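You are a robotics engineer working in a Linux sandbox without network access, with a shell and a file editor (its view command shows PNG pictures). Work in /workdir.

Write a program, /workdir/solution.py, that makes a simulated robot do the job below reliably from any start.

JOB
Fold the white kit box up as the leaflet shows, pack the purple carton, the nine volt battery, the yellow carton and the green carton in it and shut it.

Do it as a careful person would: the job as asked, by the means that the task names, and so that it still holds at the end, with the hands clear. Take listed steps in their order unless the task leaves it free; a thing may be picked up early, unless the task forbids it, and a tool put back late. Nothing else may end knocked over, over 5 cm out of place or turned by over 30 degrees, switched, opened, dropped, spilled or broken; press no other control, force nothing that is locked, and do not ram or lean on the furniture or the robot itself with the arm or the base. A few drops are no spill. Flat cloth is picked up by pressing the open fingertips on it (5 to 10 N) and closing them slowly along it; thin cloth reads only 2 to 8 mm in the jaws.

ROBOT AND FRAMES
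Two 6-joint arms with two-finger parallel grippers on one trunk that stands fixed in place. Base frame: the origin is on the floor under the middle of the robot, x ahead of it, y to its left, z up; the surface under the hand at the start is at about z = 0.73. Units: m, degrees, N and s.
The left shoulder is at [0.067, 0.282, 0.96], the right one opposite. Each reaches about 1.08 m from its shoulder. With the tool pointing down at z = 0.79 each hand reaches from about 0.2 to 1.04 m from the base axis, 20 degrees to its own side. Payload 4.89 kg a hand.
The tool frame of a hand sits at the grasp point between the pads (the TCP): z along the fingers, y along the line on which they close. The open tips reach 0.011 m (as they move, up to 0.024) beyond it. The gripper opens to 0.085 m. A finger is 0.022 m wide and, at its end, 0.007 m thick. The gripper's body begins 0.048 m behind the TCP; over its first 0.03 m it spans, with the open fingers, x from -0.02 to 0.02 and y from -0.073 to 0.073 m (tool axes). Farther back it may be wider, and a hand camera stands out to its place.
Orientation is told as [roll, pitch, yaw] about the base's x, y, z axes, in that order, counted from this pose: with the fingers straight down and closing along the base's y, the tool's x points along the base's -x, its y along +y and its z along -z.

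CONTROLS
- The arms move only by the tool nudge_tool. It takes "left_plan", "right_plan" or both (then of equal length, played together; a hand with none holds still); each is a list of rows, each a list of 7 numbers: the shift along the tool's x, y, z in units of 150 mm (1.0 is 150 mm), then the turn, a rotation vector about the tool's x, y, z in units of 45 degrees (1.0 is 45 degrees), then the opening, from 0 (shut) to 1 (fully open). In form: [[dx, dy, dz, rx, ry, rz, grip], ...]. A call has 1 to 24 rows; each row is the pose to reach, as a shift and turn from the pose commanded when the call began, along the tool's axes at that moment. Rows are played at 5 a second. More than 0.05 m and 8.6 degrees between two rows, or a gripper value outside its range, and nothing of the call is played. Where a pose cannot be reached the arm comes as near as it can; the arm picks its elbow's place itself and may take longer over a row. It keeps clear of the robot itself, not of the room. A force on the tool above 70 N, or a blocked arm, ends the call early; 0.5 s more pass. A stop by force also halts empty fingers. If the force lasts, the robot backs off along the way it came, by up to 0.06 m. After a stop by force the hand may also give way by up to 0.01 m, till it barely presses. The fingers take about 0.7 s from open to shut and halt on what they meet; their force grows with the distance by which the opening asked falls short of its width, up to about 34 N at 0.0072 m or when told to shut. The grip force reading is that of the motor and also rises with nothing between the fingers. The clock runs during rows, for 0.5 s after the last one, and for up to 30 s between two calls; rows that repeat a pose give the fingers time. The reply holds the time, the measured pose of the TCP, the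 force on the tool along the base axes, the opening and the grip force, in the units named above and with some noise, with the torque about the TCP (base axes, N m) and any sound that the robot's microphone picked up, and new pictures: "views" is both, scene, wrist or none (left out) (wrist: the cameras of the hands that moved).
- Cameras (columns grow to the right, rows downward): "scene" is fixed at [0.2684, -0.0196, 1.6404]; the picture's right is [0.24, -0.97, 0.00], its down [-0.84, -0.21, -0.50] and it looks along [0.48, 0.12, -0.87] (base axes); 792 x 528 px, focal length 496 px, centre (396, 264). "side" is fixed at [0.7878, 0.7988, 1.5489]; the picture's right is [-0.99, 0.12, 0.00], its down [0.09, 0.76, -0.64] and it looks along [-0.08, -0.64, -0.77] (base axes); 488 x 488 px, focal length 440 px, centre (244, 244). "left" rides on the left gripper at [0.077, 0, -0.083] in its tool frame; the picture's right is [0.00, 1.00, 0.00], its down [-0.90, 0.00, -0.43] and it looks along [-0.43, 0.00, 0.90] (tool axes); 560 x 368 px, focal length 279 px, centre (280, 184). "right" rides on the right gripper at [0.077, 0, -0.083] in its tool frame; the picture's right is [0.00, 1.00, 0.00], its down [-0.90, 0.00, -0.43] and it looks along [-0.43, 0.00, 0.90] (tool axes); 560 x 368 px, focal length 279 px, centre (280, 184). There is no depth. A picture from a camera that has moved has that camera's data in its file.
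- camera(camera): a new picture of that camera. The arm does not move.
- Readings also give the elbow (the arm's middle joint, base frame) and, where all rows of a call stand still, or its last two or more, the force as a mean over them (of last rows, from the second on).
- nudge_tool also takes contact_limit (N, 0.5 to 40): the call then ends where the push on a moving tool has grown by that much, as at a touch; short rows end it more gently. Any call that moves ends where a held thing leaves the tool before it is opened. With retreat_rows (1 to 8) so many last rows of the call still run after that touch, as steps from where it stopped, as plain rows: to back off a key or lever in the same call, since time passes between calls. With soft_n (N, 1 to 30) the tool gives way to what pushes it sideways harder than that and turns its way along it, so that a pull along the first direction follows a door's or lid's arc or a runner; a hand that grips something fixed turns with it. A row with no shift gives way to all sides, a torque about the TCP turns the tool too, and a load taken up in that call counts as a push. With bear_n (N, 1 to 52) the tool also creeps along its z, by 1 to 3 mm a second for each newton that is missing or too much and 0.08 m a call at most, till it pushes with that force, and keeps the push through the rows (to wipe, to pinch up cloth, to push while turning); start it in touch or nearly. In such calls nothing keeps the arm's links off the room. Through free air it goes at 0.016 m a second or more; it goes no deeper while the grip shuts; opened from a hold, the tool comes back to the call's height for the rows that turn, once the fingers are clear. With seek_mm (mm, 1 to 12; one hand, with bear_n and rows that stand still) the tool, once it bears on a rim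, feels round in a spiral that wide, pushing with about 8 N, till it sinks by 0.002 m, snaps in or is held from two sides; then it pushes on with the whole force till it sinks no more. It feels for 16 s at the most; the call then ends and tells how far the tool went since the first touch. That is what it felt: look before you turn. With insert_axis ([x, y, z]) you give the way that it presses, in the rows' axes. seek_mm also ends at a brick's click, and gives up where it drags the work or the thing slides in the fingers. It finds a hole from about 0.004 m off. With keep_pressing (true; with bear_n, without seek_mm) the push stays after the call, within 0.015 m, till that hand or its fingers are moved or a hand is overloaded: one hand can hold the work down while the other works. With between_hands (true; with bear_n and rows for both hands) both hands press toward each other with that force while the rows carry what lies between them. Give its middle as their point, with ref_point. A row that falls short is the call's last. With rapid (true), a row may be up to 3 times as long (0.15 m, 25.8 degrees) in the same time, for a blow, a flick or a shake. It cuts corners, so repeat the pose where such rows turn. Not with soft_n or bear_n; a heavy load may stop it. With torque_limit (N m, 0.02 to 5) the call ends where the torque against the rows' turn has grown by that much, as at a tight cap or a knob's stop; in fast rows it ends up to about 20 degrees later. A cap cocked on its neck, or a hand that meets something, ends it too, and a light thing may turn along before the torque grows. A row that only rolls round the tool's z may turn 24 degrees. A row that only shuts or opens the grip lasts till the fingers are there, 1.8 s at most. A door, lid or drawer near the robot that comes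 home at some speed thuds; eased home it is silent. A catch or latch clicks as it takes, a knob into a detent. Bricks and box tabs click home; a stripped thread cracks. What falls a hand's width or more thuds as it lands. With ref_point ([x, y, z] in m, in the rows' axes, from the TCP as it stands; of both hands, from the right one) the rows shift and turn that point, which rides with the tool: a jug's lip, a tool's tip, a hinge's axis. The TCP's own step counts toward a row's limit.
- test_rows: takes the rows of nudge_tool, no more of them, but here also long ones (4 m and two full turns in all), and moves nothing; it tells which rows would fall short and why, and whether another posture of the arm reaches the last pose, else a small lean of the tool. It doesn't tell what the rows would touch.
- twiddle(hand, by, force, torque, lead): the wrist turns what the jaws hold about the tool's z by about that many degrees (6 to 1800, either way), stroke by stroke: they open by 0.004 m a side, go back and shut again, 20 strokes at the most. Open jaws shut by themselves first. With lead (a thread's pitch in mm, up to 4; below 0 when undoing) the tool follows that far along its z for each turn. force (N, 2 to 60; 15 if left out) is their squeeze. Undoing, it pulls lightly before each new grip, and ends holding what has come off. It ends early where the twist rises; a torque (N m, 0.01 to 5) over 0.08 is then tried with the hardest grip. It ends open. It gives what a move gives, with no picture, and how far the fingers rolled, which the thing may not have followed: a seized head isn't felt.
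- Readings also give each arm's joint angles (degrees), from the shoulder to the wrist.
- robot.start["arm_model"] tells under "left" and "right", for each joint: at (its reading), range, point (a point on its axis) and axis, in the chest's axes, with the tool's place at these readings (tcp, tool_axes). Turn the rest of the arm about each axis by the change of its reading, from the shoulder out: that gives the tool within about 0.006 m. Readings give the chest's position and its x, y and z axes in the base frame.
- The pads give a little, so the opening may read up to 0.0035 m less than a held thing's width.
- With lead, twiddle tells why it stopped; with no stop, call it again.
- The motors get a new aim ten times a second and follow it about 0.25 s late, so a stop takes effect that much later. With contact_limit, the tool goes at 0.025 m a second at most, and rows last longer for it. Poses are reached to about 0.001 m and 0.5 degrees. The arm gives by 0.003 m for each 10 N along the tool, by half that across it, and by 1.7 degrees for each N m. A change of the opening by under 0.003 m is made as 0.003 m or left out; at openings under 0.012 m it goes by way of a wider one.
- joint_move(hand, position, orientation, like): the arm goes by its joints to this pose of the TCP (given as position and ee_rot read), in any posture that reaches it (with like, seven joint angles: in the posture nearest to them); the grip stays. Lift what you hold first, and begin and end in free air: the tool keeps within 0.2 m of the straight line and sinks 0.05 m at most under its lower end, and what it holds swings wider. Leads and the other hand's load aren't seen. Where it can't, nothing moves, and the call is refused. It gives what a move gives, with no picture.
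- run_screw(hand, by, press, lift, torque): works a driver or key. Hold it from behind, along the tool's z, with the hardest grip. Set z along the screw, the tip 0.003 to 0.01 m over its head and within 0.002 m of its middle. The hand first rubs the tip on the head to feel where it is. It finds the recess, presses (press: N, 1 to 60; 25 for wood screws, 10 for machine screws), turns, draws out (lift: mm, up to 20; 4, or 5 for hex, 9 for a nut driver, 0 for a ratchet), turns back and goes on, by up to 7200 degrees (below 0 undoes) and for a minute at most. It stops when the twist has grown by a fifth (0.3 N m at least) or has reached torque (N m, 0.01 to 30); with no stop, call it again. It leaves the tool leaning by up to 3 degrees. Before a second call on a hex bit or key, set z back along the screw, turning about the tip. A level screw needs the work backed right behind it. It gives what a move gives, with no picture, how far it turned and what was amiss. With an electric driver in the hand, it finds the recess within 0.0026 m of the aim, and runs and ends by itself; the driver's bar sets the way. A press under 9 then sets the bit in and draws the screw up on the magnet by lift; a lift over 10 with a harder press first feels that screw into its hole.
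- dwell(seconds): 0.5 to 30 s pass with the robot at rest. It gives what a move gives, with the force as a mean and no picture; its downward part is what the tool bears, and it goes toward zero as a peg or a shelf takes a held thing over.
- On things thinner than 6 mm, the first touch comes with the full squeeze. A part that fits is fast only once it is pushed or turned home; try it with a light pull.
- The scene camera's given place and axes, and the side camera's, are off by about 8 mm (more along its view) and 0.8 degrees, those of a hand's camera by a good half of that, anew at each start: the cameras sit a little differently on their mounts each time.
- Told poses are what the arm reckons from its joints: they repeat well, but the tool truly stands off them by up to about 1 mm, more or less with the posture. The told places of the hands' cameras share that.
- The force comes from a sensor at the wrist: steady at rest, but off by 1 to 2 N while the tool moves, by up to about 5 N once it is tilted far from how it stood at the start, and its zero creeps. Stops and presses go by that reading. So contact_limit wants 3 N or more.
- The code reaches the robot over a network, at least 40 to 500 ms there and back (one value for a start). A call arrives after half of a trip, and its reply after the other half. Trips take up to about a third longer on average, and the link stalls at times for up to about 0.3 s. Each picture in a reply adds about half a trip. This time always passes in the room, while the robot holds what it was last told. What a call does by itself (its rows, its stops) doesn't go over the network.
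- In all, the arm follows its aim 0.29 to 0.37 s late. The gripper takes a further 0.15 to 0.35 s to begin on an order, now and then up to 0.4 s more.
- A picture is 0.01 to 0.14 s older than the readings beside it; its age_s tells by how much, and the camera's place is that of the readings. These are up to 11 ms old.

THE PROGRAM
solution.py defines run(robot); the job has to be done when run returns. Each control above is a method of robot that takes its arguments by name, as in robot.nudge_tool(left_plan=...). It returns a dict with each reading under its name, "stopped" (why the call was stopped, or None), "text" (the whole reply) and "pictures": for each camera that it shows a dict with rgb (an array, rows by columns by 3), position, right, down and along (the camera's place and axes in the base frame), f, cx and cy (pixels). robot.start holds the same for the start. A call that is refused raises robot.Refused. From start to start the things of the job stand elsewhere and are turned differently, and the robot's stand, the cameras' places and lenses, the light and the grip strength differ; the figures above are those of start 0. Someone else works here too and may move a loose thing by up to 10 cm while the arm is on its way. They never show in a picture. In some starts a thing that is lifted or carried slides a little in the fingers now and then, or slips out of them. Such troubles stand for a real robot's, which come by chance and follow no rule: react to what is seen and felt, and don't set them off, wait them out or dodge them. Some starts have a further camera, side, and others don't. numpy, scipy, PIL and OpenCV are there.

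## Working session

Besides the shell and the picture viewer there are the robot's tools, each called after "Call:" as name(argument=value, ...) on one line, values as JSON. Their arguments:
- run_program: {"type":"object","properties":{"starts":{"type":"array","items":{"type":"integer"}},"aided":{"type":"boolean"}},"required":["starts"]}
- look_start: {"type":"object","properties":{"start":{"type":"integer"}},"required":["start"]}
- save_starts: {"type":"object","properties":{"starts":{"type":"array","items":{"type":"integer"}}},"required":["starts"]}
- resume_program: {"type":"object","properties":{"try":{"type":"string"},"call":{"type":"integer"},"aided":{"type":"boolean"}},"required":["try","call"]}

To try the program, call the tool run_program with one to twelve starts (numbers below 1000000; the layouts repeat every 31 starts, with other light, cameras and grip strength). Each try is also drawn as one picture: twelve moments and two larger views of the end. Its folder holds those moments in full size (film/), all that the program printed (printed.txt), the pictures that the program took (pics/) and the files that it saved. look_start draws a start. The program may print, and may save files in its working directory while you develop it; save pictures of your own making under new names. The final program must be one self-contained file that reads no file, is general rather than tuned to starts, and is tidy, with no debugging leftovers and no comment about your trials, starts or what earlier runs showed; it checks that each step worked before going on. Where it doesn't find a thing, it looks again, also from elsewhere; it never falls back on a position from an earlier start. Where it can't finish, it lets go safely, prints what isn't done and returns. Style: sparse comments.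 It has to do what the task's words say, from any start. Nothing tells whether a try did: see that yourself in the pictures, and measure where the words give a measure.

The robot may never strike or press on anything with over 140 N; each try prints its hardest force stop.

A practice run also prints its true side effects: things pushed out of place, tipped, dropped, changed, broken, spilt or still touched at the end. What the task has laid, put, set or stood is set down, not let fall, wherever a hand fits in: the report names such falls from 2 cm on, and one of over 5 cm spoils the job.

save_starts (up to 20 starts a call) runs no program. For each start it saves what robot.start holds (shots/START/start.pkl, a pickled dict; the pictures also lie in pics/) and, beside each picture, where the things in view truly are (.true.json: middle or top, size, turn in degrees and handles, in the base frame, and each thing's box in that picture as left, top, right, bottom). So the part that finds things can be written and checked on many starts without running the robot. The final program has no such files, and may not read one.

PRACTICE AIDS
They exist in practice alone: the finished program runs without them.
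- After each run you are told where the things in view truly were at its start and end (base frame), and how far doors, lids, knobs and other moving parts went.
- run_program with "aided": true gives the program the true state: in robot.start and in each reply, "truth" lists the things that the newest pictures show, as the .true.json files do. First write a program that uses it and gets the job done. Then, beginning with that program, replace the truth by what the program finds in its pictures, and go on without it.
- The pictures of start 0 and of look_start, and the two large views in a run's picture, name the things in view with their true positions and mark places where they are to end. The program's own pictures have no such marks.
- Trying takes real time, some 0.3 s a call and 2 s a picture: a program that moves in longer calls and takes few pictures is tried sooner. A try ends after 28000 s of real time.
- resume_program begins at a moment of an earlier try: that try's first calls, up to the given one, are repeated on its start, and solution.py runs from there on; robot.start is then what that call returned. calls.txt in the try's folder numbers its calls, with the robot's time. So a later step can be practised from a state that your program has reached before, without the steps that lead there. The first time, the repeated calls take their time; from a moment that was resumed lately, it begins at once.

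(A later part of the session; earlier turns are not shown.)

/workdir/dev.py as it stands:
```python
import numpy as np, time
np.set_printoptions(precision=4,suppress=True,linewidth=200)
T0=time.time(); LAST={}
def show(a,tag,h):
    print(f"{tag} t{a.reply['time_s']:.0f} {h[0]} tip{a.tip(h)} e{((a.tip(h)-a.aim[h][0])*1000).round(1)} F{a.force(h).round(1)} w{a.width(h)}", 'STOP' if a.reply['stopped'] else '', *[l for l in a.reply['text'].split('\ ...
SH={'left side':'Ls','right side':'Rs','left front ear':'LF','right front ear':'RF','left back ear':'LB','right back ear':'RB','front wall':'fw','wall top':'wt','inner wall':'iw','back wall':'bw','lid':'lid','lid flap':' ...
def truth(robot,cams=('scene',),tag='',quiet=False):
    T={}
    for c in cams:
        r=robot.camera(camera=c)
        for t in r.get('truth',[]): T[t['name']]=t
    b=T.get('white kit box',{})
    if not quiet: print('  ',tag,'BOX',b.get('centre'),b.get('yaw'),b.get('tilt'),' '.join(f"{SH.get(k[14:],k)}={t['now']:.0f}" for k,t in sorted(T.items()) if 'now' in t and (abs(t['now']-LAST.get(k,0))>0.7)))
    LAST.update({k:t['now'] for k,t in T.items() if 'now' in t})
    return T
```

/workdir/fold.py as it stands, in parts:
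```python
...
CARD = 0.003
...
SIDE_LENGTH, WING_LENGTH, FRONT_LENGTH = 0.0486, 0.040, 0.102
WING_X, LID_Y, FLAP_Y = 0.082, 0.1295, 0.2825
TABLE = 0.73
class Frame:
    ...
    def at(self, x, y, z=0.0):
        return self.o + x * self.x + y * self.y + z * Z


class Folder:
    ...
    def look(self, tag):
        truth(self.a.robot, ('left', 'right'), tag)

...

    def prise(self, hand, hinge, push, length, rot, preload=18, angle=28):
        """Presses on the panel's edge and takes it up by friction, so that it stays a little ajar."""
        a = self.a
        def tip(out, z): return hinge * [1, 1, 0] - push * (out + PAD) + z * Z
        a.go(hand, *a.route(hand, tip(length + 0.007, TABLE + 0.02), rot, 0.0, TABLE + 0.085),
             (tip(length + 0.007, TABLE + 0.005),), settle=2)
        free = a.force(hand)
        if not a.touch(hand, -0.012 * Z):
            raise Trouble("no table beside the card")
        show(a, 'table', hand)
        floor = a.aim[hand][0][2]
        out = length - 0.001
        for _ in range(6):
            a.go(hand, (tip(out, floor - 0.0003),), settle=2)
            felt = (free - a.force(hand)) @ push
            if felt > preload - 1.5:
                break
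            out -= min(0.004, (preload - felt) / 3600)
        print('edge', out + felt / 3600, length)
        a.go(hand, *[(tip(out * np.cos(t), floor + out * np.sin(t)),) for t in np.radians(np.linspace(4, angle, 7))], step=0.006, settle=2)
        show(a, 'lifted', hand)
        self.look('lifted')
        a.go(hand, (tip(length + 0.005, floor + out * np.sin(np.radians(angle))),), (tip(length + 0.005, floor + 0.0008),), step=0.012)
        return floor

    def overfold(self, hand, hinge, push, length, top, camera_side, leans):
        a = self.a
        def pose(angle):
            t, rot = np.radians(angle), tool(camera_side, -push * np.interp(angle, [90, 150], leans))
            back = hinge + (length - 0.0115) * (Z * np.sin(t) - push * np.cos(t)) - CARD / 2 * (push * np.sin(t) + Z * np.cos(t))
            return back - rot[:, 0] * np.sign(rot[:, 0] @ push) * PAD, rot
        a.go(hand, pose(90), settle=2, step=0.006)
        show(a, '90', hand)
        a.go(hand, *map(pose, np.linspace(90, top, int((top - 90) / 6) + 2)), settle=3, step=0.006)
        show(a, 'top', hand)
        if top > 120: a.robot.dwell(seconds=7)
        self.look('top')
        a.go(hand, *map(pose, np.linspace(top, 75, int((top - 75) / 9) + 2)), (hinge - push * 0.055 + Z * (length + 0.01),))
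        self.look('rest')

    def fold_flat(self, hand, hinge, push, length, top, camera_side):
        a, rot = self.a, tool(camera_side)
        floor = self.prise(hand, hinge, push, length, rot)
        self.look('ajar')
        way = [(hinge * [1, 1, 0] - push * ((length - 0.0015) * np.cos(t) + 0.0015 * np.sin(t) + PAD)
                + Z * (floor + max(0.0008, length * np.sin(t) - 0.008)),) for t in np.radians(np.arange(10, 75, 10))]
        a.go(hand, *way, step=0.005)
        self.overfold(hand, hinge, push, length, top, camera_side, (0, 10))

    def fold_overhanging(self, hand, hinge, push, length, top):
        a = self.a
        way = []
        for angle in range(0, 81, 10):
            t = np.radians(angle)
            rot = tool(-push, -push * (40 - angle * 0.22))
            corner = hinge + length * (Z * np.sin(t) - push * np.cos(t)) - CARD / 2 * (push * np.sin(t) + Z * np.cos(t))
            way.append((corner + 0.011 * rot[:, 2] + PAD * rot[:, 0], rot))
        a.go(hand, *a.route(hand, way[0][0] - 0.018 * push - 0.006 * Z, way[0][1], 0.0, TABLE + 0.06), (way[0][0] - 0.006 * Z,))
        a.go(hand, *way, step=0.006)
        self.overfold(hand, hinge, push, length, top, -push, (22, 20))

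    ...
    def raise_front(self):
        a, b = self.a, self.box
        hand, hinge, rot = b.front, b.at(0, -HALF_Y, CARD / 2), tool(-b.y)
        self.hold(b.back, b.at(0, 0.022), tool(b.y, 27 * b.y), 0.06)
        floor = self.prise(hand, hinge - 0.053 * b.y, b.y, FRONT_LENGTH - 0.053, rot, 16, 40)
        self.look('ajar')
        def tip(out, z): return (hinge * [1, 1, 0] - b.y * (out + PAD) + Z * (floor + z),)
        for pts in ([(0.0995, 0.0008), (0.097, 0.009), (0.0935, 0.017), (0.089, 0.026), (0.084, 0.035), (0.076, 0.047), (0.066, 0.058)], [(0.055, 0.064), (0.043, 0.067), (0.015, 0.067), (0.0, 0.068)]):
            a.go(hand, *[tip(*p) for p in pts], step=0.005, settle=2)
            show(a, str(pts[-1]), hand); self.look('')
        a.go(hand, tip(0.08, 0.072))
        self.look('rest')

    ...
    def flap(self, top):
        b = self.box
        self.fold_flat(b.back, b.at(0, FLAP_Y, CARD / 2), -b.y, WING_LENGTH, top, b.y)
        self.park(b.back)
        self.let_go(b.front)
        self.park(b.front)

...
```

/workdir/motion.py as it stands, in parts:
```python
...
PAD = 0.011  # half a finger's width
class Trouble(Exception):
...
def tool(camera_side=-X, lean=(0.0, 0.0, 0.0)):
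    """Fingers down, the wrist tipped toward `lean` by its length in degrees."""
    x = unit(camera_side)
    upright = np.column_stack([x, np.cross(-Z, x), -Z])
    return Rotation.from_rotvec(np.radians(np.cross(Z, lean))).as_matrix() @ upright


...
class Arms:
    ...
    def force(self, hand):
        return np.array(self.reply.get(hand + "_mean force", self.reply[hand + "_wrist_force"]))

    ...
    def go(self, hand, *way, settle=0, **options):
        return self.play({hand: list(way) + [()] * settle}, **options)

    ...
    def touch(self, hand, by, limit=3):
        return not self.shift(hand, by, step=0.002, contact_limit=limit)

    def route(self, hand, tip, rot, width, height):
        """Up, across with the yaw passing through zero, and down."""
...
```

```bash
cd /workdir && cut -c1-110 runs/034_start14/printed.txt | sed 's/BOX//' | grep -v '^set\|carton\|battery' | head -34
```

```text
     [0.735, -0.072, 0.731] 0.0 0 bw=2 LB=78 Lw=94 Ls=89 lid=6 RB=80 Rw=99 Rs=89 wt=88
hold t413 r tip[0.7361 0.1082 0.7351] e[ 0.3  0.4 -1.9] F[-1.8 -2.  21. ] w0.0734 
     [0.735, -0.072, 0.734] 0.0 2 iw=92 lid=0
table t419 l tip[0.7353 0.2681 0.7473] e[0. 0. 0.] F[-2.7  0.4  3.8] w0.0 STOP stopped in row 3 (left hand): t
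edge 0.014944444444444448 0.04
lifted t429 l tip[0.7343 0.2348 0.7535] e[-0.7  0.1 -0.8] F[ 0.   0.8 -0. ] w0.0 
   lifted  [0.735, -0.072, 0.734] 0.0 2 
   ajar  [0.735, -0.072, 0.734] 0.0 2 
90 t437 l tip[0.7341 0.2234 0.7591] e[-0.9  0.4 -0.9] F[-0.2  0.3  0.3] w0.0 
top t439 l tip[0.7345 0.2197 0.7592] e[-0.5  0.6 -0.5] F[0.  0.7 0.1] w0.0 
   top  [0.735, -0.072, 0.734] 0.0 2 
   rest  [0.735, -0.072, 0.734] 0.0 2 
     [0.735, -0.072, 0.731] 0.0 0 fw=89 lid=6 RF=90
pinch t455 r tip[ 0.7352 -0.1504  0.7415] e[ 0.2 -0.   0.1] F[-0.  -0.   0.2] w0.0095 
     [0.695, -0.072, 0.732] 0.0 0 iw=93 LF=90
   top  [0.696, -0.072, 0.732] 0.0 0 RB=160
ear t466 l tip[ 0.7565 -0.026   0.7449] e[-1.   0.4 -1.1] F[-0.9  1.1  0.1] w0.0 
   rest  [0.695, -0.072, 0.732] 0.0 0 RB=96
   top  [0.695, -0.072, 0.732] 0.0 0 LB=164
ear t484 l tip[ 0.6319 -0.0265  0.7466] e[-0.7 -0.1  0.6] F[ 0.1  1.2 -0.2] w0.0 
   rest  [0.695, -0.072, 0.732] 0.0 0 LB=97
hold t508 r tip[ 0.6958 -0.0717  0.7349] e[ 0.7  0.3 -1.1] F[-3.  -1.2 21.2] w0.0629 
     [0.695, -0.072, 0.731] 0.0 0 wt=86
raise t514 l tip[0.6106 0.0465 0.7276] e[-2.7 -0.3 -1.9] F[-3.3  1.5 -4.7] w0.0 
     [0.696, -0.072, 0.731] 0.0 0 bw=19
raise t517 l tip[0.6127 0.0395 0.7443] e[-3.6  1.2 -2.2] F[-5.8  4.4 -4.8] w0.0 
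     [0.698, -0.073, 0.731] -1.0 0 bw=50
raise t519 l tip[0.617  0.0185 0.7571] e[-4.2  1.4 -0.6] F[-8.1  5.8 -2.6] w0.0 
     [0.701, -0.074, 0.731] -2.0 0 bw=89
dwelt t519 l tip[0.617  0.0185 0.7571] e[-4.2  1.4 -0.6] F[-8.1  5.8 -2.6] w0.0 
   rest  [0.702, -0.074, 0.731] -2.0 0 bw=44
     [0.7, -0.074, 0.731] -2.0 0 
     [0.7, -0.074, 0.731] -2.0 0 
under t657 l tip[0.7044 0.0709 0.7611] e[-0.6 -0.3 -0.3] F[2.4 0.9 2.4] w0.0704 
```

```bash
cd /workdir && python - <<'E'
s=open('fold.py').read()
s=s.replace("self.fold_flat(b.back, b.at(0, FLAP_Y, CARD / 2)","self.fold_flat(b.back, b.at(-0.03, FLAP_Y, CARD / 2)")
s=s.replace("        floor = a.aim[hand][0][2]\n","        floor = a.aim[hand][0][2]\n        if abs(floor - TABLE) > 0.003: raise Trouble('something lies beside the card')\n")
open('fold.py','w').write(s)
E
```

```text
(no output)
```

Call:
resume_program(try="030_start14", call=270, aided=true)

```text
start 14: the program ran to its end; ended at 720 s after 196 calls; force stops 0; side effects: none; picture: runs/035_start14/film.png
truly, at the start (base frame, m): white kit box middle [0.783, -0.067, 0.731], turned 0.0 degrees; purple carton middle [0.755, 0.301, 0.738], turned 124.0 degrees; white kit box inside top [0.783, -0.065, 0.733], turned 0.0 degrees; nine volt battery middle [0.935, 0.329, 0.739], turned -139.0 degrees; yellow carton middle [0.729, -0.305, 0.74], turned 39.0 degrees; green carton middle [0.946, -0.368, 0.739], turned 58.0 degrees; white kit box left lid wing middle [0.683, 0.143, 0.731], turned to 0.0 degrees (shut 90.0, open 0.0); white kit box lid flap middle [0.784, 0.235, 0.731], turned to 0.0 degrees (shut 90.0, open 0.0); white kit box lid middle [0.783, 0.139, 0.731], turned to 0.0 degrees (shut 90.0, open 0.0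); white kit box left back ear middle [0.673, 0.039, 0.731], turned to 0.0 degrees (shut 90.0, open 0.0); white kit box inner wall middle [0.783, -0.227, 0.731], turned to 0.0 degrees (shut 90.0, open 0.0); white kit box wall top middle [0.783, -0.2, 0.731], turned to -0.0 degrees (shut 90.0, open 0.0); white kit box back wall middle [0.783, 0.039, 0.731], turned to -0.0 degrees (shut 90.0, open 0.0); white kit box left front ear middle [0.672, -0.174, 0.731], turned to -0.0 degrees (shut 90.0, open 0.0); white kit box front wall middle [0.783, -0.173, 0.731], turned to -0.0 degrees (shut 90.0, open 0.0); white kit box right lid wing middle [0.884, 0.142, 0.731], turned to 0.0 degrees (shut 90.0, open 0.0)
truly, at the end (base frame, m): white kit box middle [0.701, -0.079, 0.731], turned 0.0 degrees; purple carton middle [0.668, -0.051, 0.741], turned -180.0 degrees; nine volt battery middle [0.665, -0.108, 0.742], turned 179.0 degrees; yellow carton middle [0.737, -0.107, 0.743], turned -1.0 degrees; green carton middle [0.737, -0.049, 0.742], turned -1.0 degrees; white kit box lid flap middle [0.701, 0.01, 0.938], turned to -9.9 degrees (shut 90.0, open 0.0); white kit box lid middle [0.701, 0.022, 0.844], turned to 50.1 degrees (shut 90.0, open 0.0); white kit box right lid wing middle [0.78, 0.003, 0.844], turned to 99.0 degrees (shut 90.0, open 0.0); white kit box left lid wing middle [0.62, 0.003, 0.844], turned to 93.7 degrees (shut 90.0, open 0.0); white kit box wall top middle [0.701, -0.157, 0.78], turned to 86.0 degrees (shut 90.0, open 0.0); white kit box front wall middle [0.701, -0.16, 0.756], turned to 89.4 degrees (shut 90.0, open 0.0); white kit box inner wall middle [0.701, -0.153, 0.756], turned to 93.1 degrees (shut 90.0, open 0.0); white kit box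 back wall middle [0.701, 0.019, 0.75], turned to 49.2 degrees (shut 90.0, open 0.0); white kit box right back ear middle [0.761, 0.0, 0.756], turned to 89.1 degrees (shut 90.0, open 0.0); white kit box left back ear middle [0.641, 0.0, 0.756], turned to 89.5 degrees (shut 90.0, open 0.0); white kit box right side middle [0.788, -0.079, 0.756], turned to 89.1 degrees (shut 90.0, open 0.0)
truly, parts that move: white kit box left lid wing turns from 90 (shut) to 0 (open) degrees: 0 at the start, 0 to 93.7 on the way, 93.7 at the end; white kit box lid flap turns from 90 (shut) to 0 (open) degrees: 0 at the start, -13.6 to 22 on the way, -9.9 at the end; white kit box lid turns from 90 (shut) to 0 (open) degrees: 0 at the start, 0 to 89.4 on the way, 50.1 at the end; white kit box left back ear turns from 90 (shut) to 0 (open) degrees: 0 at the start, 0 to 160 on the way, 89.5 at the end; white kit box inner wall turns from 90 (shut) to 0 (open) degrees: 0 at the start, 0 to 93.1 on the way, 93.1 at the end; white kit box wall top turns from 90 (shut) to 0 (open) degrees: -0 at the start, -0 to 87.6 on the way, 86 at the end; white kit box back wall turns from 90 (shut) to 0 (open) degrees: -0 at the start, -0 to 90.9 on the way, 49.2 at the end; white kit box left front ear turns from 90 (shut) to 0 (open) degrees: -0 at the start, -0 to 89.6 on the way, 89.6 at the end
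.7376 -0.0495  0.7398] e[0.1 0.1 0.3] F[-0.1 -0.1 -0.2] w0.0432 
yellow carton 0.0357 [-0.6   0.39 -0.31]
set t636 r tip[ 0.7366 -0.1052  0.7397] e[0.1 0.5 0.2] F[-0.4 -0.4 -0.4] w0.0357 
    BOX [0.701, -0.077, 0.731] 0.0 0 
under t653 l tip[0.7018 0.069  0.7612] e[ 0.8  0.7 -0.2] F[2.5 0.7 2.6] w0.07 
    BOX [0.701, -0.077, 0.731] 0.0 0 bw=45
wall t656 l tip[0.7025 0.0158 0.7909] e[1.5 0.9 0.1] F[2.1 1.8 2.3] w0.0704 
    BOX [0.701, -0.077, 0.731] 0.0 0 bw=80 lid=30
e60 t659 l tip[0.7023 0.0055 0.7899] e[1.3 0.8 0.8] F[3.  2.  3.7] w0.07 
    BOX [0.701, -0.078, 0.731] 0.0 0 bw=87 lid=37
e40 t662 l tip[ 0.7028 -0.008   0.7931] e[1.8 0.5 0.1] F[1.8 2.5 2.6] w0.0704 
    BOX [0.701, -0.078, 0.731] 0.0 0 bw=91 lid=48
e25 t665 l tip[ 0.7021 -0.0168  0.7916] e[ 1.1  0.3 -0.3] F[2.  2.4 2.6] w0.0704 
    BOX [0.701, -0.078, 0.731] 0.0 0 lid=63
flap t670 r tip[ 0.7008 -0.1515  0.8106] e[-0.2 -0.   0.6] F[ 0.2 -2.3  1.6] w0.0707 
    BOX [0.701, -0.078, 0.731] 0.0 0 lid=62 flap=6
e16 t672 l tip[ 0.7027 -0.018   0.7914] e[1.7 0.7 2.9] F[0.2 4.5 6.5] w0.0707 
e16 t672 r tip[ 0.7012 -0.1557  0.7863] e[ 0.2 -0.3 -0.2] F[ 0.3 -3.3  1.7] w0.0707 
    BOX [0.701, -0.078, 0.731] 0.0 0 lid=68 flap=4
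e11 t674 l tip[ 0.7029 -0.0181  0.7914] e[1.9 1.3 4.9] F[-0.6  5.4 10.5] w0.0717 
    BOX [0.701, -0.078, 0.731] 0.0 0 lid=68 flap=0
off t678 r tip[ 0.7013 -0.1701  0.7635] e[ 0.3 -0.6 -0.2] F[-0.1 -2.8  1.4] w0.0707 
    BOX [0.701, -0.078, 0.731] 0.0 0 lid=78 flap=5
e0 t680 l tip[ 0.7028 -0.0196  0.7864] e[1.8 0.7 5.4] F[-1.1  5.4 11.5] w0.0721 
    BOX [0.701, -0.078, 0.731] 0.0 0 lid=79 flap=-0
e-5 t683 l tip[ 0.7028 -0.0198  0.7848] e[1.8 0.5 6.8] F[-1.9  5.4 14.5] w0.0721 
    BOX [0.701, -0.078, 0.731] 0.0 0 lid=81 flap=-12
press t689 r tip[ 0.7015 -0.1368  0.7892] e[0. 0. 0.] F[-0.8 -1.3  4.2] w0.07 STOP stopped in row 16 (right hand): the force on the tool changed by as much as was asked; the commanded pose now lies on the row's line, as far along as the tool got
    BOX [0.701, -0.078, 0.731] 0.0 0 LB=92 lid=89 flap=-14 RB=90
up t703 l tip[0.7022 0.0297 0.881 ] e[1.2 0.  3. ] F[-0.3  1.1 -0.4] w0.0697 
    BOX [0.701, -0.078, 0.731] 0.0 0 flap=-13
up2 t705 r tip[ 0.7008 -0.1367  0.7939] e[-0.7  0.  -1.3] F[ 0.1 -0.9  1.4] w0.07 
    BOX [0.701, -0.078, 0.731] 0.0 0 lid=88 flap=-12
up3 t708 r tip[ 0.701  -0.2168  0.8439] e[-0.5 -0.1 -1.3] F[-0.2 -1.   1.1] w0.07 
    BOX [0.701, -0.079, 0.731] 0.0 0 bw=49 LB=90 lid=50 flap=-10
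    BOX [0.701, -0.079, 0.731] 0.0 0
```

```bash
cd /workdir && cut -c1-110 runs/035_start14/printed.txt | sed 's/BOX//' | grep -v '^set\|carton\|battery' | head -14
```

```text
     [0.735, -0.072, 0.731] 0.0 0 bw=2 LB=78 Lw=94 Ls=89 lid=6 RB=80 Rw=99 Rs=89 wt=88
hold t413 r tip[0.7359 0.1085 0.7352] e[ 1.1  0.5 -0.7] F[-3.  -1.  20.7] w0.0734 
     [0.735, -0.072, 0.735] 0.0 2 iw=92 lid=0
table t419 l tip[0.7048 0.2684 0.7306] e[0. 0. 0.] F[0.5 0.8 1.6] w0.0 STOP stopped in row 5 (left hand): the 
edge 0.03575277777777777 0.04
lifted t430 l tip[0.7053 0.2558 0.7455] e[0.3 7.1 0.4] F[-1.9 17.6  1.6] w0.0 
   lifted  [0.736, -0.074, 0.735] 1.0 2 flap=22
   ajar  [0.736, -0.074, 0.735] 1.0 2 flap=6
90 t437 l tip[0.7048 0.2229 0.7601] e[-0.2 -0.1  0.1] F[-0.3  0.3  0.1] w0.0 
top t439 l tip[0.7051 0.2194 0.7596] e[ 0.1  0.4 -0.1] F[-0.2  0.8  0.1] w0.0 
   top  [0.736, -0.074, 0.735] 1.0 2 flap=8
   rest  [0.736, -0.074, 0.735] 1.0 2 
     [0.736, -0.074, 0.731] 1.0 0 fw=89 lid=6
pinch t455 r tip[ 0.7375 -0.152   0.7412] e[ 0.1  0.4 -0.2] F[0.  0.  0.2] w0.0095 
```

```bash
cd /workdir && python - <<'E'
s=open('fold.py').read()
i=s.index('    def prise('); j=s.index('    def overfold(')
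s=s[:i]+'''    def preload(self, hand, tip, out, push, free, force):
        """Steps the finger against an edge until it bears `force`; returns where it aims and where the edge is."""
        a = self.a
        for _ in range(7):
            a.go(hand, (tip(out),), settle=2)
            felt = (free - a.force(hand)) @ push
            if felt > force - 1.5:
                return out, (tip(0) - a.tip(hand)) @ push
            out -= np.clip((force - felt) / 3600, 0.001, 0.004 if felt > 2 else 0.003)
        raise Trouble("the card's edge was not felt")

    def prise(self, hand, hinge, push, length, rot, preload=17, angle=38):
        """Presses on the panel's edge and takes it up by friction, so that it stays ajar."""
        a = self.a
        def tip(out, z): return hinge * [1, 1, 0] - push * (out + PAD) + z * Z
        a.go(hand, *a.route(hand, tip(length + 0.007, TABLE + 0.028), rot, 0.0, TABLE + 0.085), settle=2)
        free = a.force(hand)
        touched = a.touch(hand, -0.034 * Z)
        floor = a.aim[hand][0][2]
        if not touched or abs(floor - TABLE) > 0.0025:
            raise Trouble("no bare table beside the card")
        out, edge = self.preload(hand, lambda out: tip(out, floor - 0.0003), length - 0.001, push, free, preload)
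        print('edge', out, edge, length)
        def arc(t): return tip(edge - length * (1 - np.cos(t)) - (edge - out) * (1 - 0.7 * np.sin(t)), floor + length * np.sin(t))
        a.go(hand, *[(arc(t),) for t in np.radians(np.linspace(4, angle, 9))], step=0.006, settle=2)
        show(a, 'lifted', hand)
        self.look('lifted')
        a.go(hand, (tip(edge + 0.003, floor + length * np.sin(np.radians(angle))),), (tip(edge + 0.005, floor + 0.0008),), step=0.012)
        return floor, edge, free

'''+s[j:]
i=s.index('    def fold_flat('); j=s.index('    def fold_overhanging(')
s=s[:i]+'''    def fold_flat(self, hand, hinge, push, length, top, camera_side):
        a, rot = self.a, tool(camera_side)
        floor, edge, free = self.prise(hand, hinge, push, length, rot)
        self.look('ajar')
        def tip(out, z): return hinge * [1, 1, 0] - push * (out + PAD) + z * Z
        out, edge = self.preload(hand, lambda out: tip(out, floor + 0.0008), edge - 0.002, push, free, 6)
        print('edge2', out, edge)
        slip = length * np.cos(np.radians(15)) + 0.0005 - edge
        way = [(tip((length - 0.002) * np.cos(t) + 0.0015 * np.sin(t) - slip, floor + length * np.sin(t) - 0.009),) for t in np.radians(np.arange(20, 75, 10))]
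        a.go(hand, *way, step=0.005)
        self.overfold(hand, hinge + push * np.clip(slip, -0.003, 0.003), push, length, top, camera_side, (0, 10))

'''+s[j:]
s=s.replace("        show(a, '90', hand)\n","        show(a, '90', hand)\n        if abs(a.force(hand) @ push) < 1.5: raise Trouble('the panel did not come up')\n")
s=s.replace("floor = self.prise(hand, hinge - 0.053 * b.y, b.y, FRONT_LENGTH - 0.053, rot, 16, 40)","floor, edge, free = self.prise(hand, hinge - 0.053 * b.y, b.y, FRONT_LENGTH - 0.053, rot, 16, 36)")
open('fold.py','w').write(s)
E
```

```text
(no output)
```

Call:
resume_program(try="030_start14", call=270, aided=true)

```text
start 14: the program ran to its end; ended at 721 s after 198 calls; force stops 0; side effects: none; picture: runs/036_start14/film.png
truly, at the start (base frame, m): white kit box middle [0.783, -0.067, 0.731], turned 0.0 degrees; purple carton middle [0.755, 0.301, 0.738], turned 124.0 degrees; white kit box inside top [0.783, -0.065, 0.733], turned 0.0 degrees; nine volt battery middle [0.935, 0.329, 0.739], turned -139.0 degrees; yellow carton middle [0.729, -0.305, 0.74], turned 39.0 degrees; green carton middle [0.946, -0.368, 0.739], turned 58.0 degrees; white kit box left lid wing middle [0.683, 0.143, 0.731], turned to 0.0 degrees (shut 90.0, open 0.0); white kit box lid flap middle [0.784, 0.235, 0.731], turned to 0.0 degrees (shut 90.0, open 0.0); white kit box lid middle [0.783, 0.139, 0.731], turned to 0.0 degrees (shut 90.0, open 0.0); white kit box left back ear middle [0.673, 0.039, 0.731], turned to 0.0 degrees (shut 90.0, open 0.0); white kit box inner wall middle [0.783, -0.227, 0.731], turned to 0.0 degrees (shut 90.0, open 0.0); white kit box wall top middle [0.783, -0.2, 0.731], turned to -0.0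 degrees (shut 90.0, open 0.0); white kit box back wall middle [0.783, 0.039, 0.731], turned to -0.0 degrees (shut 90.0, open 0.0); white kit box left front ear middle [0.672, -0.174, 0.731], turned to -0.0 degrees (shut 90.0, open 0.0); white kit box front wall middle [0.783, -0.173, 0.731], turned to -0.0 degrees (shut 90.0, open 0.0); white kit box right lid wing middle [0.884, 0.142, 0.731], turned to 0.0 degrees (shut 90.0, open 0.0)
truly, at the end (base frame, m): white kit box middle [0.702, -0.077, 0.731], turned 0.0 degrees; purple carton middle [0.668, -0.05, 0.741], turned 180.0 degrees; nine volt battery middle [0.667, -0.108, 0.742], turned -180.0 degrees; yellow carton middle [0.739, -0.106, 0.743], turned 0.0 degrees; green carton middle [0.738, -0.049, 0.742], turned 0.0 degrees; white kit box lid flap middle [0.702, 0.003, 0.935], turned to 27.0 degrees (shut 90.0, open 0.0); white kit box lid middle [0.703, 0.025, 0.844], turned to 49.2 degrees (shut 90.0, open 0.0); white kit box left lid wing middle [0.622, 0.007, 0.844], turned to 93.7 degrees (shut 90.0, open 0.0); white kit box right lid wing middle [0.782, 0.006, 0.844], turned to 98.9 degrees (shut 90.0, open 0.0); white kit box wall top middle [0.701, -0.155, 0.78], turned to 85.9 degrees (shut 90.0, open 0.0); white kit box front wall middle [0.701, -0.159, 0.756], turned to 89.4 degrees (shut 90.0, open 0.0); white kit box inner wall middle [0.702, -0.152, 0.756], turned to 93.3 degrees (shut 90.0, open 0.0); white kit box back wall middle [0.702, 0.02, 0.75], turned to 49.0 degrees (shut 90.0, open 0.0); white kit box left back ear middle [0.642, 0.002, 0.756], turned to 89.8 degrees (shut 90.0, open 0.0); white kit box right back ear middle [0.762, 0.001, 0.756], turned to 89.4 degrees (shut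 90.0, open 0.0); white kit box left side middle [0.615, -0.076, 0.756], turned to 89.0 degrees (shut 90.0, open 0.0)
truly, parts that move: white kit box left lid wing turns from 90 (shut) to 0 (open) degrees: 0 at the start, 0 to 93.7 on the way, 93.7 at the end; white kit box lid flap turns from 90 (shut) to 0 (open) degrees: 0 at the start, 0 to 94.6 on the way, 27 at the end; white kit box lid turns from 90 (shut) to 0 (open) degrees: 0 at the start, 0 to 88.4 on the way, 49.2 at the end; white kit box left back ear turns from 90 (shut) to 0 (open) degrees: 0 at the start, 0 to 159.9 on the way, 89.8 at the end; white kit box inner wall turns from 90 (shut) to 0 (open) degrees: 0 at the start, 0 to 93.3 on the way, 93.3 at the end; white kit box wall top turns from 90 (shut) to 0 (open) degrees: -0 at the start, -0 to 87.6 on the way, 85.9 at the end; white kit box back wall turns from 90 (shut) to 0 (open) degrees: -0 at the start, -0 to 90.8 on the way, 49 at the end; white kit box left front ear turns from 90 (shut) to 0 (open) degrees: -0 at the start, -0 to 89.6 on the way, 89.6 at the end
[-0.1 -0.  -0. ] w0.0432 
yellow carton 0.0357 [-0.5  -0.07 -0.21]
set t640 r tip[ 0.7367 -0.1047  0.7394] e[-0.3 -0.7 -0.1] F[-0.2  0.1 -0.2] w0.0357 
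    BOX [0.701, -0.076, 0.731] 0.0 0 
under t658 l tip[0.7013 0.0701 0.7629] e[0.3 0.8 1.5] F[2.5 0.9 2.2] w0.0707 
    BOX [0.701, -0.076, 0.731] 0.0 0 
wall t661 l tip[0.7014 0.017  0.7934] e[0.4 1.1 2.7] F[2.  1.6 2.3] w0.0707 
    BOX [0.701, -0.076, 0.731] 0.0 0 bw=79 lid=30
e60 t664 l tip[0.7017 0.0071 0.7917] e[0.7 1.4 2.6] F[1.6 1.8 3.2] w0.0711 
    BOX [0.7, -0.076, 0.731] 0.0 0 bw=85 lid=38
e40 t666 l tip[ 0.7014 -0.0065  0.7959] e[0.4 1.  2.9] F[2.3 2.1 2.2] w0.0707 
    BOX [0.7, -0.076, 0.731] 0.0 0 bw=91 lid=43
e25 t669 l tip[ 0.7015 -0.0149  0.7954] e[0.5 1.2 3.5] F[1.2 1.7 2.7] w0.0707 
    BOX [0.7, -0.076, 0.731] 0.0 0 lid=58
flap t674 r tip[ 0.7007 -0.151   0.8104] e[-0.3 -0.6  0.5] F[ 0.  -2.2  1.8] w0.07 
    BOX [0.701, -0.076, 0.731] 0.0 0 flap=50
e16 t676 l tip[ 0.702  -0.0164  0.7937] e[1.  1.4 5.2] F[-0.   3.3  4.9] w0.0711 
e16 t676 r tip[ 0.7007 -0.1548  0.7869] e[-0.3 -0.4  0.4] F[ 0.4 -2.7  1.6] w0.07 
    BOX [0.701, -0.077, 0.731] 0.0 0 lid=64 flap=58
e11 t678 l tip[ 0.7017 -0.0163  0.7944] e[0.7 2.1 7.9] F[-0.7  5.5 11.2] w0.0711 
    BOX [0.701, -0.077, 0.731] 0.0 0 
off t680 r tip[ 0.7005 -0.1951  0.7849] e[0. 0. 0.] F[-0.1 -1.4  1.5] w0.07 STOP stopped in row 6 (left hand): the held thing left the tool; the commanded pose is now the measured one
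    BOX [0.702, -0.077, 0.731] 0.0 0 lid=72 flap=40
e0 t683 l tip[ 0.7011 -0.0187  0.7853] e[0.1 0.6 4.3] F[-0.2  0.5  2.8] w0.0704 
    BOX [0.702, -0.077, 0.731] 0.0 0 lid=83
e-5 t685 l tip[ 0.701  -0.019   0.7835] e[-0.   0.3  5.5] F[-0.9  1.   5.6] w0.0704 
    BOX [0.702, -0.077, 0.731] 0.0 0 lid=86
press t691 r tip[ 0.7011 -0.136   0.7904] e[0. 0. 0.] F[-1.5 -1.4  4.3] w0.0704 STOP stopped in row 15 (right hand): the force on the tool changed by as much as was asked; the commanded pose now lies on the row's line, as far along as the tool got
    BOX [0.702, -0.077, 0.731] 0.0 0 lid=88 flap=8
up t704 l tip[0.7011 0.0321 0.8814] e[0.1 1.4 3.4] F[-0.5  1.2 -0.3] w0.07 
    BOX [0.702, -0.077, 0.731] 0.0 0 
up2 t706 r tip[ 0.7014 -0.1362  0.7951] e[ 0.3 -0.2 -1.3] F[-0.  -1.2  1.1] w0.07 
    BOX [0.702, -0.077, 0.731] 0.0 0 lid=86 flap=22
up3 t710 r tip[ 0.7012 -0.2161  0.8449] e[ 0.1 -0.1 -1.5] F[-0.2 -0.9  1.1] w0.07 
    BOX [0.702, -0.077, 0.731] 0.0 0 bw=49 LB=90 lid=49 flap=27 RB=89
    BOX [0.702, -0.077, 0.731] 0.0 0
```

```bash
cd /workdir && cut -c1-110 runs/036_start14/printed.txt | sed 's/BOX//' | grep -v '^set\|carton\|battery' | head -14
```

```text
     [0.735, -0.072, 0.731] 0.0 0 bw=2 LB=78 Lw=94 Ls=89 lid=6 RB=80 Rw=99 Rs=89 wt=88
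hold t413 r tip[0.7358 0.1084 0.7349] e[ 0.5  0.5 -0.8] F[-2.2 -1.8 20.5] w0.0741 
     [0.735, -0.072, 0.734] 1.0 2 iw=92 lid=0
edge 0.03125170839842645 0.03835842441098024 0.04
lifted t431 l tip[0.6999 0.2511 0.7555] e[0.5 4.3 0.5] F[0.5 8.9 1.8] w0.0 
   lifted  [0.736, -0.074, 0.735] 1.0 2 flap=38
   ajar  [0.736, -0.074, 0.735] 1.0 2 flap=15
edge2 0.03392637852735572 0.036672746499097415
90 t442 l tip[0.7004 0.2216 0.7603] e[0.5 1.7 0.3] F[0.5 3.3 0.8] w0.0 
top t444 l tip[0.7004 0.2181 0.7601] e[0.5 2.2 0.4] F[-0.4  4.2  1. ] w0.0 
   top  [0.736, -0.074, 0.735] 1.0 2 flap=95
   rest  [0.736, -0.074, 0.735] 1.0 2 flap=50
     [0.736, -0.073, 0.731] 1.0 0 fw=89 lid=6
pinch t460 r tip[ 0.737  -0.1512  0.7418] e[-0.3  0.2  0.4] F[ 0.  -0.3  0.1] w0.0095 
```

```bash
cd /workdir; ls; wc -l *.py; cat motion.py
```

```text
__pycache__
clear.py
dev.py
dry.py
fake.py
fold.py
kin.py
lib0.py
mont.py
motion.py
pics
runs
shots
solution.py
start0
topv.py
   29 clear.py
   15 dev.py
   12 dry.py
   42 fake.py
  295 fold.py
   24 kin.py
   64 lib0.py
   11 mont.py
  154 motion.py
   30 solution.py
   26 topv.py
  702 total
import numpy as np
from scipy.spatial.transform import Rotation

X, Y, Z = np.eye(3)
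DOWN = np.diag([-1.0, 1.0, -1.0])
HANDS = ("left", "right")
SIDE = {"left": 1.0, "right": -1.0}
OPEN = 0.085
PAD = 0.011  # half a finger's width


class Trouble(Exception):
    pass


def unit(v):
    v = np.asarray(v, float)
    return v / np.linalg.norm(v)


def heading(degrees):
    a = np.radians(degrees)
    return np.array([np.cos(a), np.sin(a), 0.0])


def bearing(v):
    return np.degrees(np.arctan2(v[1], v[0]))


def wrap(degrees, period=360.0):
    return (degrees + period / 2) % period - period / 2


def tool(camera_side=-X, lean=(0.0, 0.0, 0.0)):
    """Fingers down, the wrist tipped toward `lean` by its length in degrees."""
    x = unit(camera_side)
    upright = np.column_stack([x, np.cross(-Z, x), -Z])
    return Rotation.from_rotvec(np.radians(np.cross(Z, lean))).as_matrix() @ upright


def tip_reach(width):
    """How far the fingertips stand beyond the TCP at this opening."""
    return 0.011 + 0.914 * (np.sqrt(0.0571 ** 2 - (width / 2 - 0.0049) ** 2) - 0.043)


def reach_margin(hand, tip, rot):
    """By how much the arm could stretch further than this pose needs."""
    side, z = SIDE[hand], rot[:, 2]
    wrist = tip - 0.266 * z - [0.06, 0.42 * side, 0.96]
    radial = np.sqrt(max(wrist[0] ** 2 + wrist[1] ** 2 - 0.134 ** 2, 1e-6))
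    ahead = heading(bearing(wrist) + side * np.degrees(np.arctan2(0.134, radial)))
    joint = wrist - 0.0997 * unit(np.cross(z, np.cross(Z, ahead)))
    return 0.8165 - np.hypot(joint @ ahead, joint[2])


class Arms:
    """Moves the hands through waypoints (fingertip, orientation, opening) given in the base frame."""

    def __init__(self, robot):
        self.robot, self.reply = robot, robot.start
        self.aim = {h: [None, None, float(np.clip(self.width(h), 0, OPEN))] for h in HANDS}
        for h in HANDS:
            if self.aim[h][2] < 0.003:
                self.aim[h][2] = 0.0
            self.sync(h)

    def rot(self, hand):
        return Rotation.from_euler("xyz", self.reply[hand + "_ee_rot"], degrees=True).as_matrix() @ DOWN

    def tcp(self, hand):
        return np.array(self.reply[hand + "_position"])

    def tip(self, hand):
        return self.tcp(hand) + tip_reach(self.aim[hand][2]) * self.rot(hand)[:, 2]

    def width(self, hand):
        return self.reply[hand + "_width"]

    def force(self, hand):
        return np.array(self.reply.get(hand + "_mean force", self.reply[hand + "_wrist_force"]))

    def sync(self, hand):
        self.aim[hand][:2] = self.tip(hand), self.rot(hand)

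    def _rows(self, ways, step, turn):
        rows, now = {h: [] for h in ways}, {h: self.aim[h] for h in ways}
        for i in range(max(map(len, ways.values()))):
            goal, spin, count = {}, {}, 1
            for h, way in ways.items():
                point = tuple(way[i]) if i < len(way) else ()
                goal[h] = [old if new is None else new for old, new in zip(now[h], point + (None,) * 3)]
                spin[h] = Rotation.from_matrix(now[h][1].T @ goal[h][1]).as_rotvec()
                count = max(count, np.linalg.norm(goal[h][0] - now[h][0]) / step,
                            np.degrees(np.linalg.norm(spin[h])) / turn)
            count = int(np.ceil(count - 1e-6))
            for h in ways:
                (p0, r0, w0), (p1, _, w1) = now[h], goal[h]
                rows[h] += [[p0 + (p1 - p0) * f, r0 @ Rotation.from_rotvec(spin[h] * f).as_matrix(), w0 + (w1 - w0) * f]
                            for f in np.arange(1, count + 1) / count]
            now = goal
        return rows

    def _plan(self, hand, rows):
        p0, r0, w0 = self.aim[hand]
        start = p0 - tip_reach(w0) * r0[:, 2]
        return [[*map(float, r0.T @ (p - tip_reach(w) * r[:, 2] - start) / 0.15),
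                 *map(float, np.degrees(Rotation.from_matrix(r0.T @ r).as_rotvec()) / 45),
                 float(np.clip(w / OPEN, 0, 1))] for p, r, w in rows]

    def play(self, ways, step=0.035, turn=8.0, check=True, **options):
        """True if all rows were played, False after a stop."""
        rows = self._rows(ways, step, turn)
        for first in range(0, max(map(len, rows.values())), 24):
            part = {h: r[first:first + 24] for h, r in rows.items()}
            self.reply = self.robot.nudge_tool(**{h + "_plan": self._plan(h, r) for h, r in part.items()}, **options)
            for h in part:
                self.aim[h] = list(part[h][-1])
            if self.reply["stopped"]:
                for h in part:
                    self.sync(h)
                return False
            if "bear_n" in options or not check:
                continue
            for h in part:
                give = 0.012 + 0.0004 * np.linalg.norm(self.force(h))
                if np.linalg.norm(self.tip(h) - self.aim[h][0]) > give:
                    miss = self.tip(h) - self.aim[h][0]
                    for other in part:
                        self.sync(other)
                    raise Trouble(f"the {h} hand fell short of its aim by {miss.round(3)} " + str([l for l in self.reply["text"].split("\n") if "ow " in l or "short" in l]))
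        return True

    def go(self, hand, *way, settle=0, **options):
        return self.play({hand: list(way) + [()] * settle}, **options)

    def shift(self, hand, by, **options):
        return self.go(hand, (self.aim[hand][0] + by,), **options)

    def grip(self, hand, width, **options):
        """Sets the opening with the wrist at rest."""
        tip, rot, before = self.aim[hand]
        return self.go(hand, (tip + (tip_reach(width) - tip_reach(before)) * rot[:, 2], rot, width), settle=2, **options)

    def touch(self, hand, by, limit=3):
        return not self.shift(hand, by, step=0.002, contact_limit=limit)

    def route(self, hand, tip, rot, width, height):
        """Up, across with the yaw passing through zero, and down."""
        p0, r0, _ = self.aim[hand]
        high0, high1 = np.append(p0[:2], max(p0[2], height)), np.append(tip[:2], max(tip[2], height))
        way = [(high0,)] if high0[2] > p0[2] + 0.001 else []
        if abs(bearing(-r0[:, 0]) - bearing(-rot[:, 0])) > 150:
            way.append(((high0 + high1) / 2, DOWN))
        return way + [(high1, rot, width), (tip,)]
```

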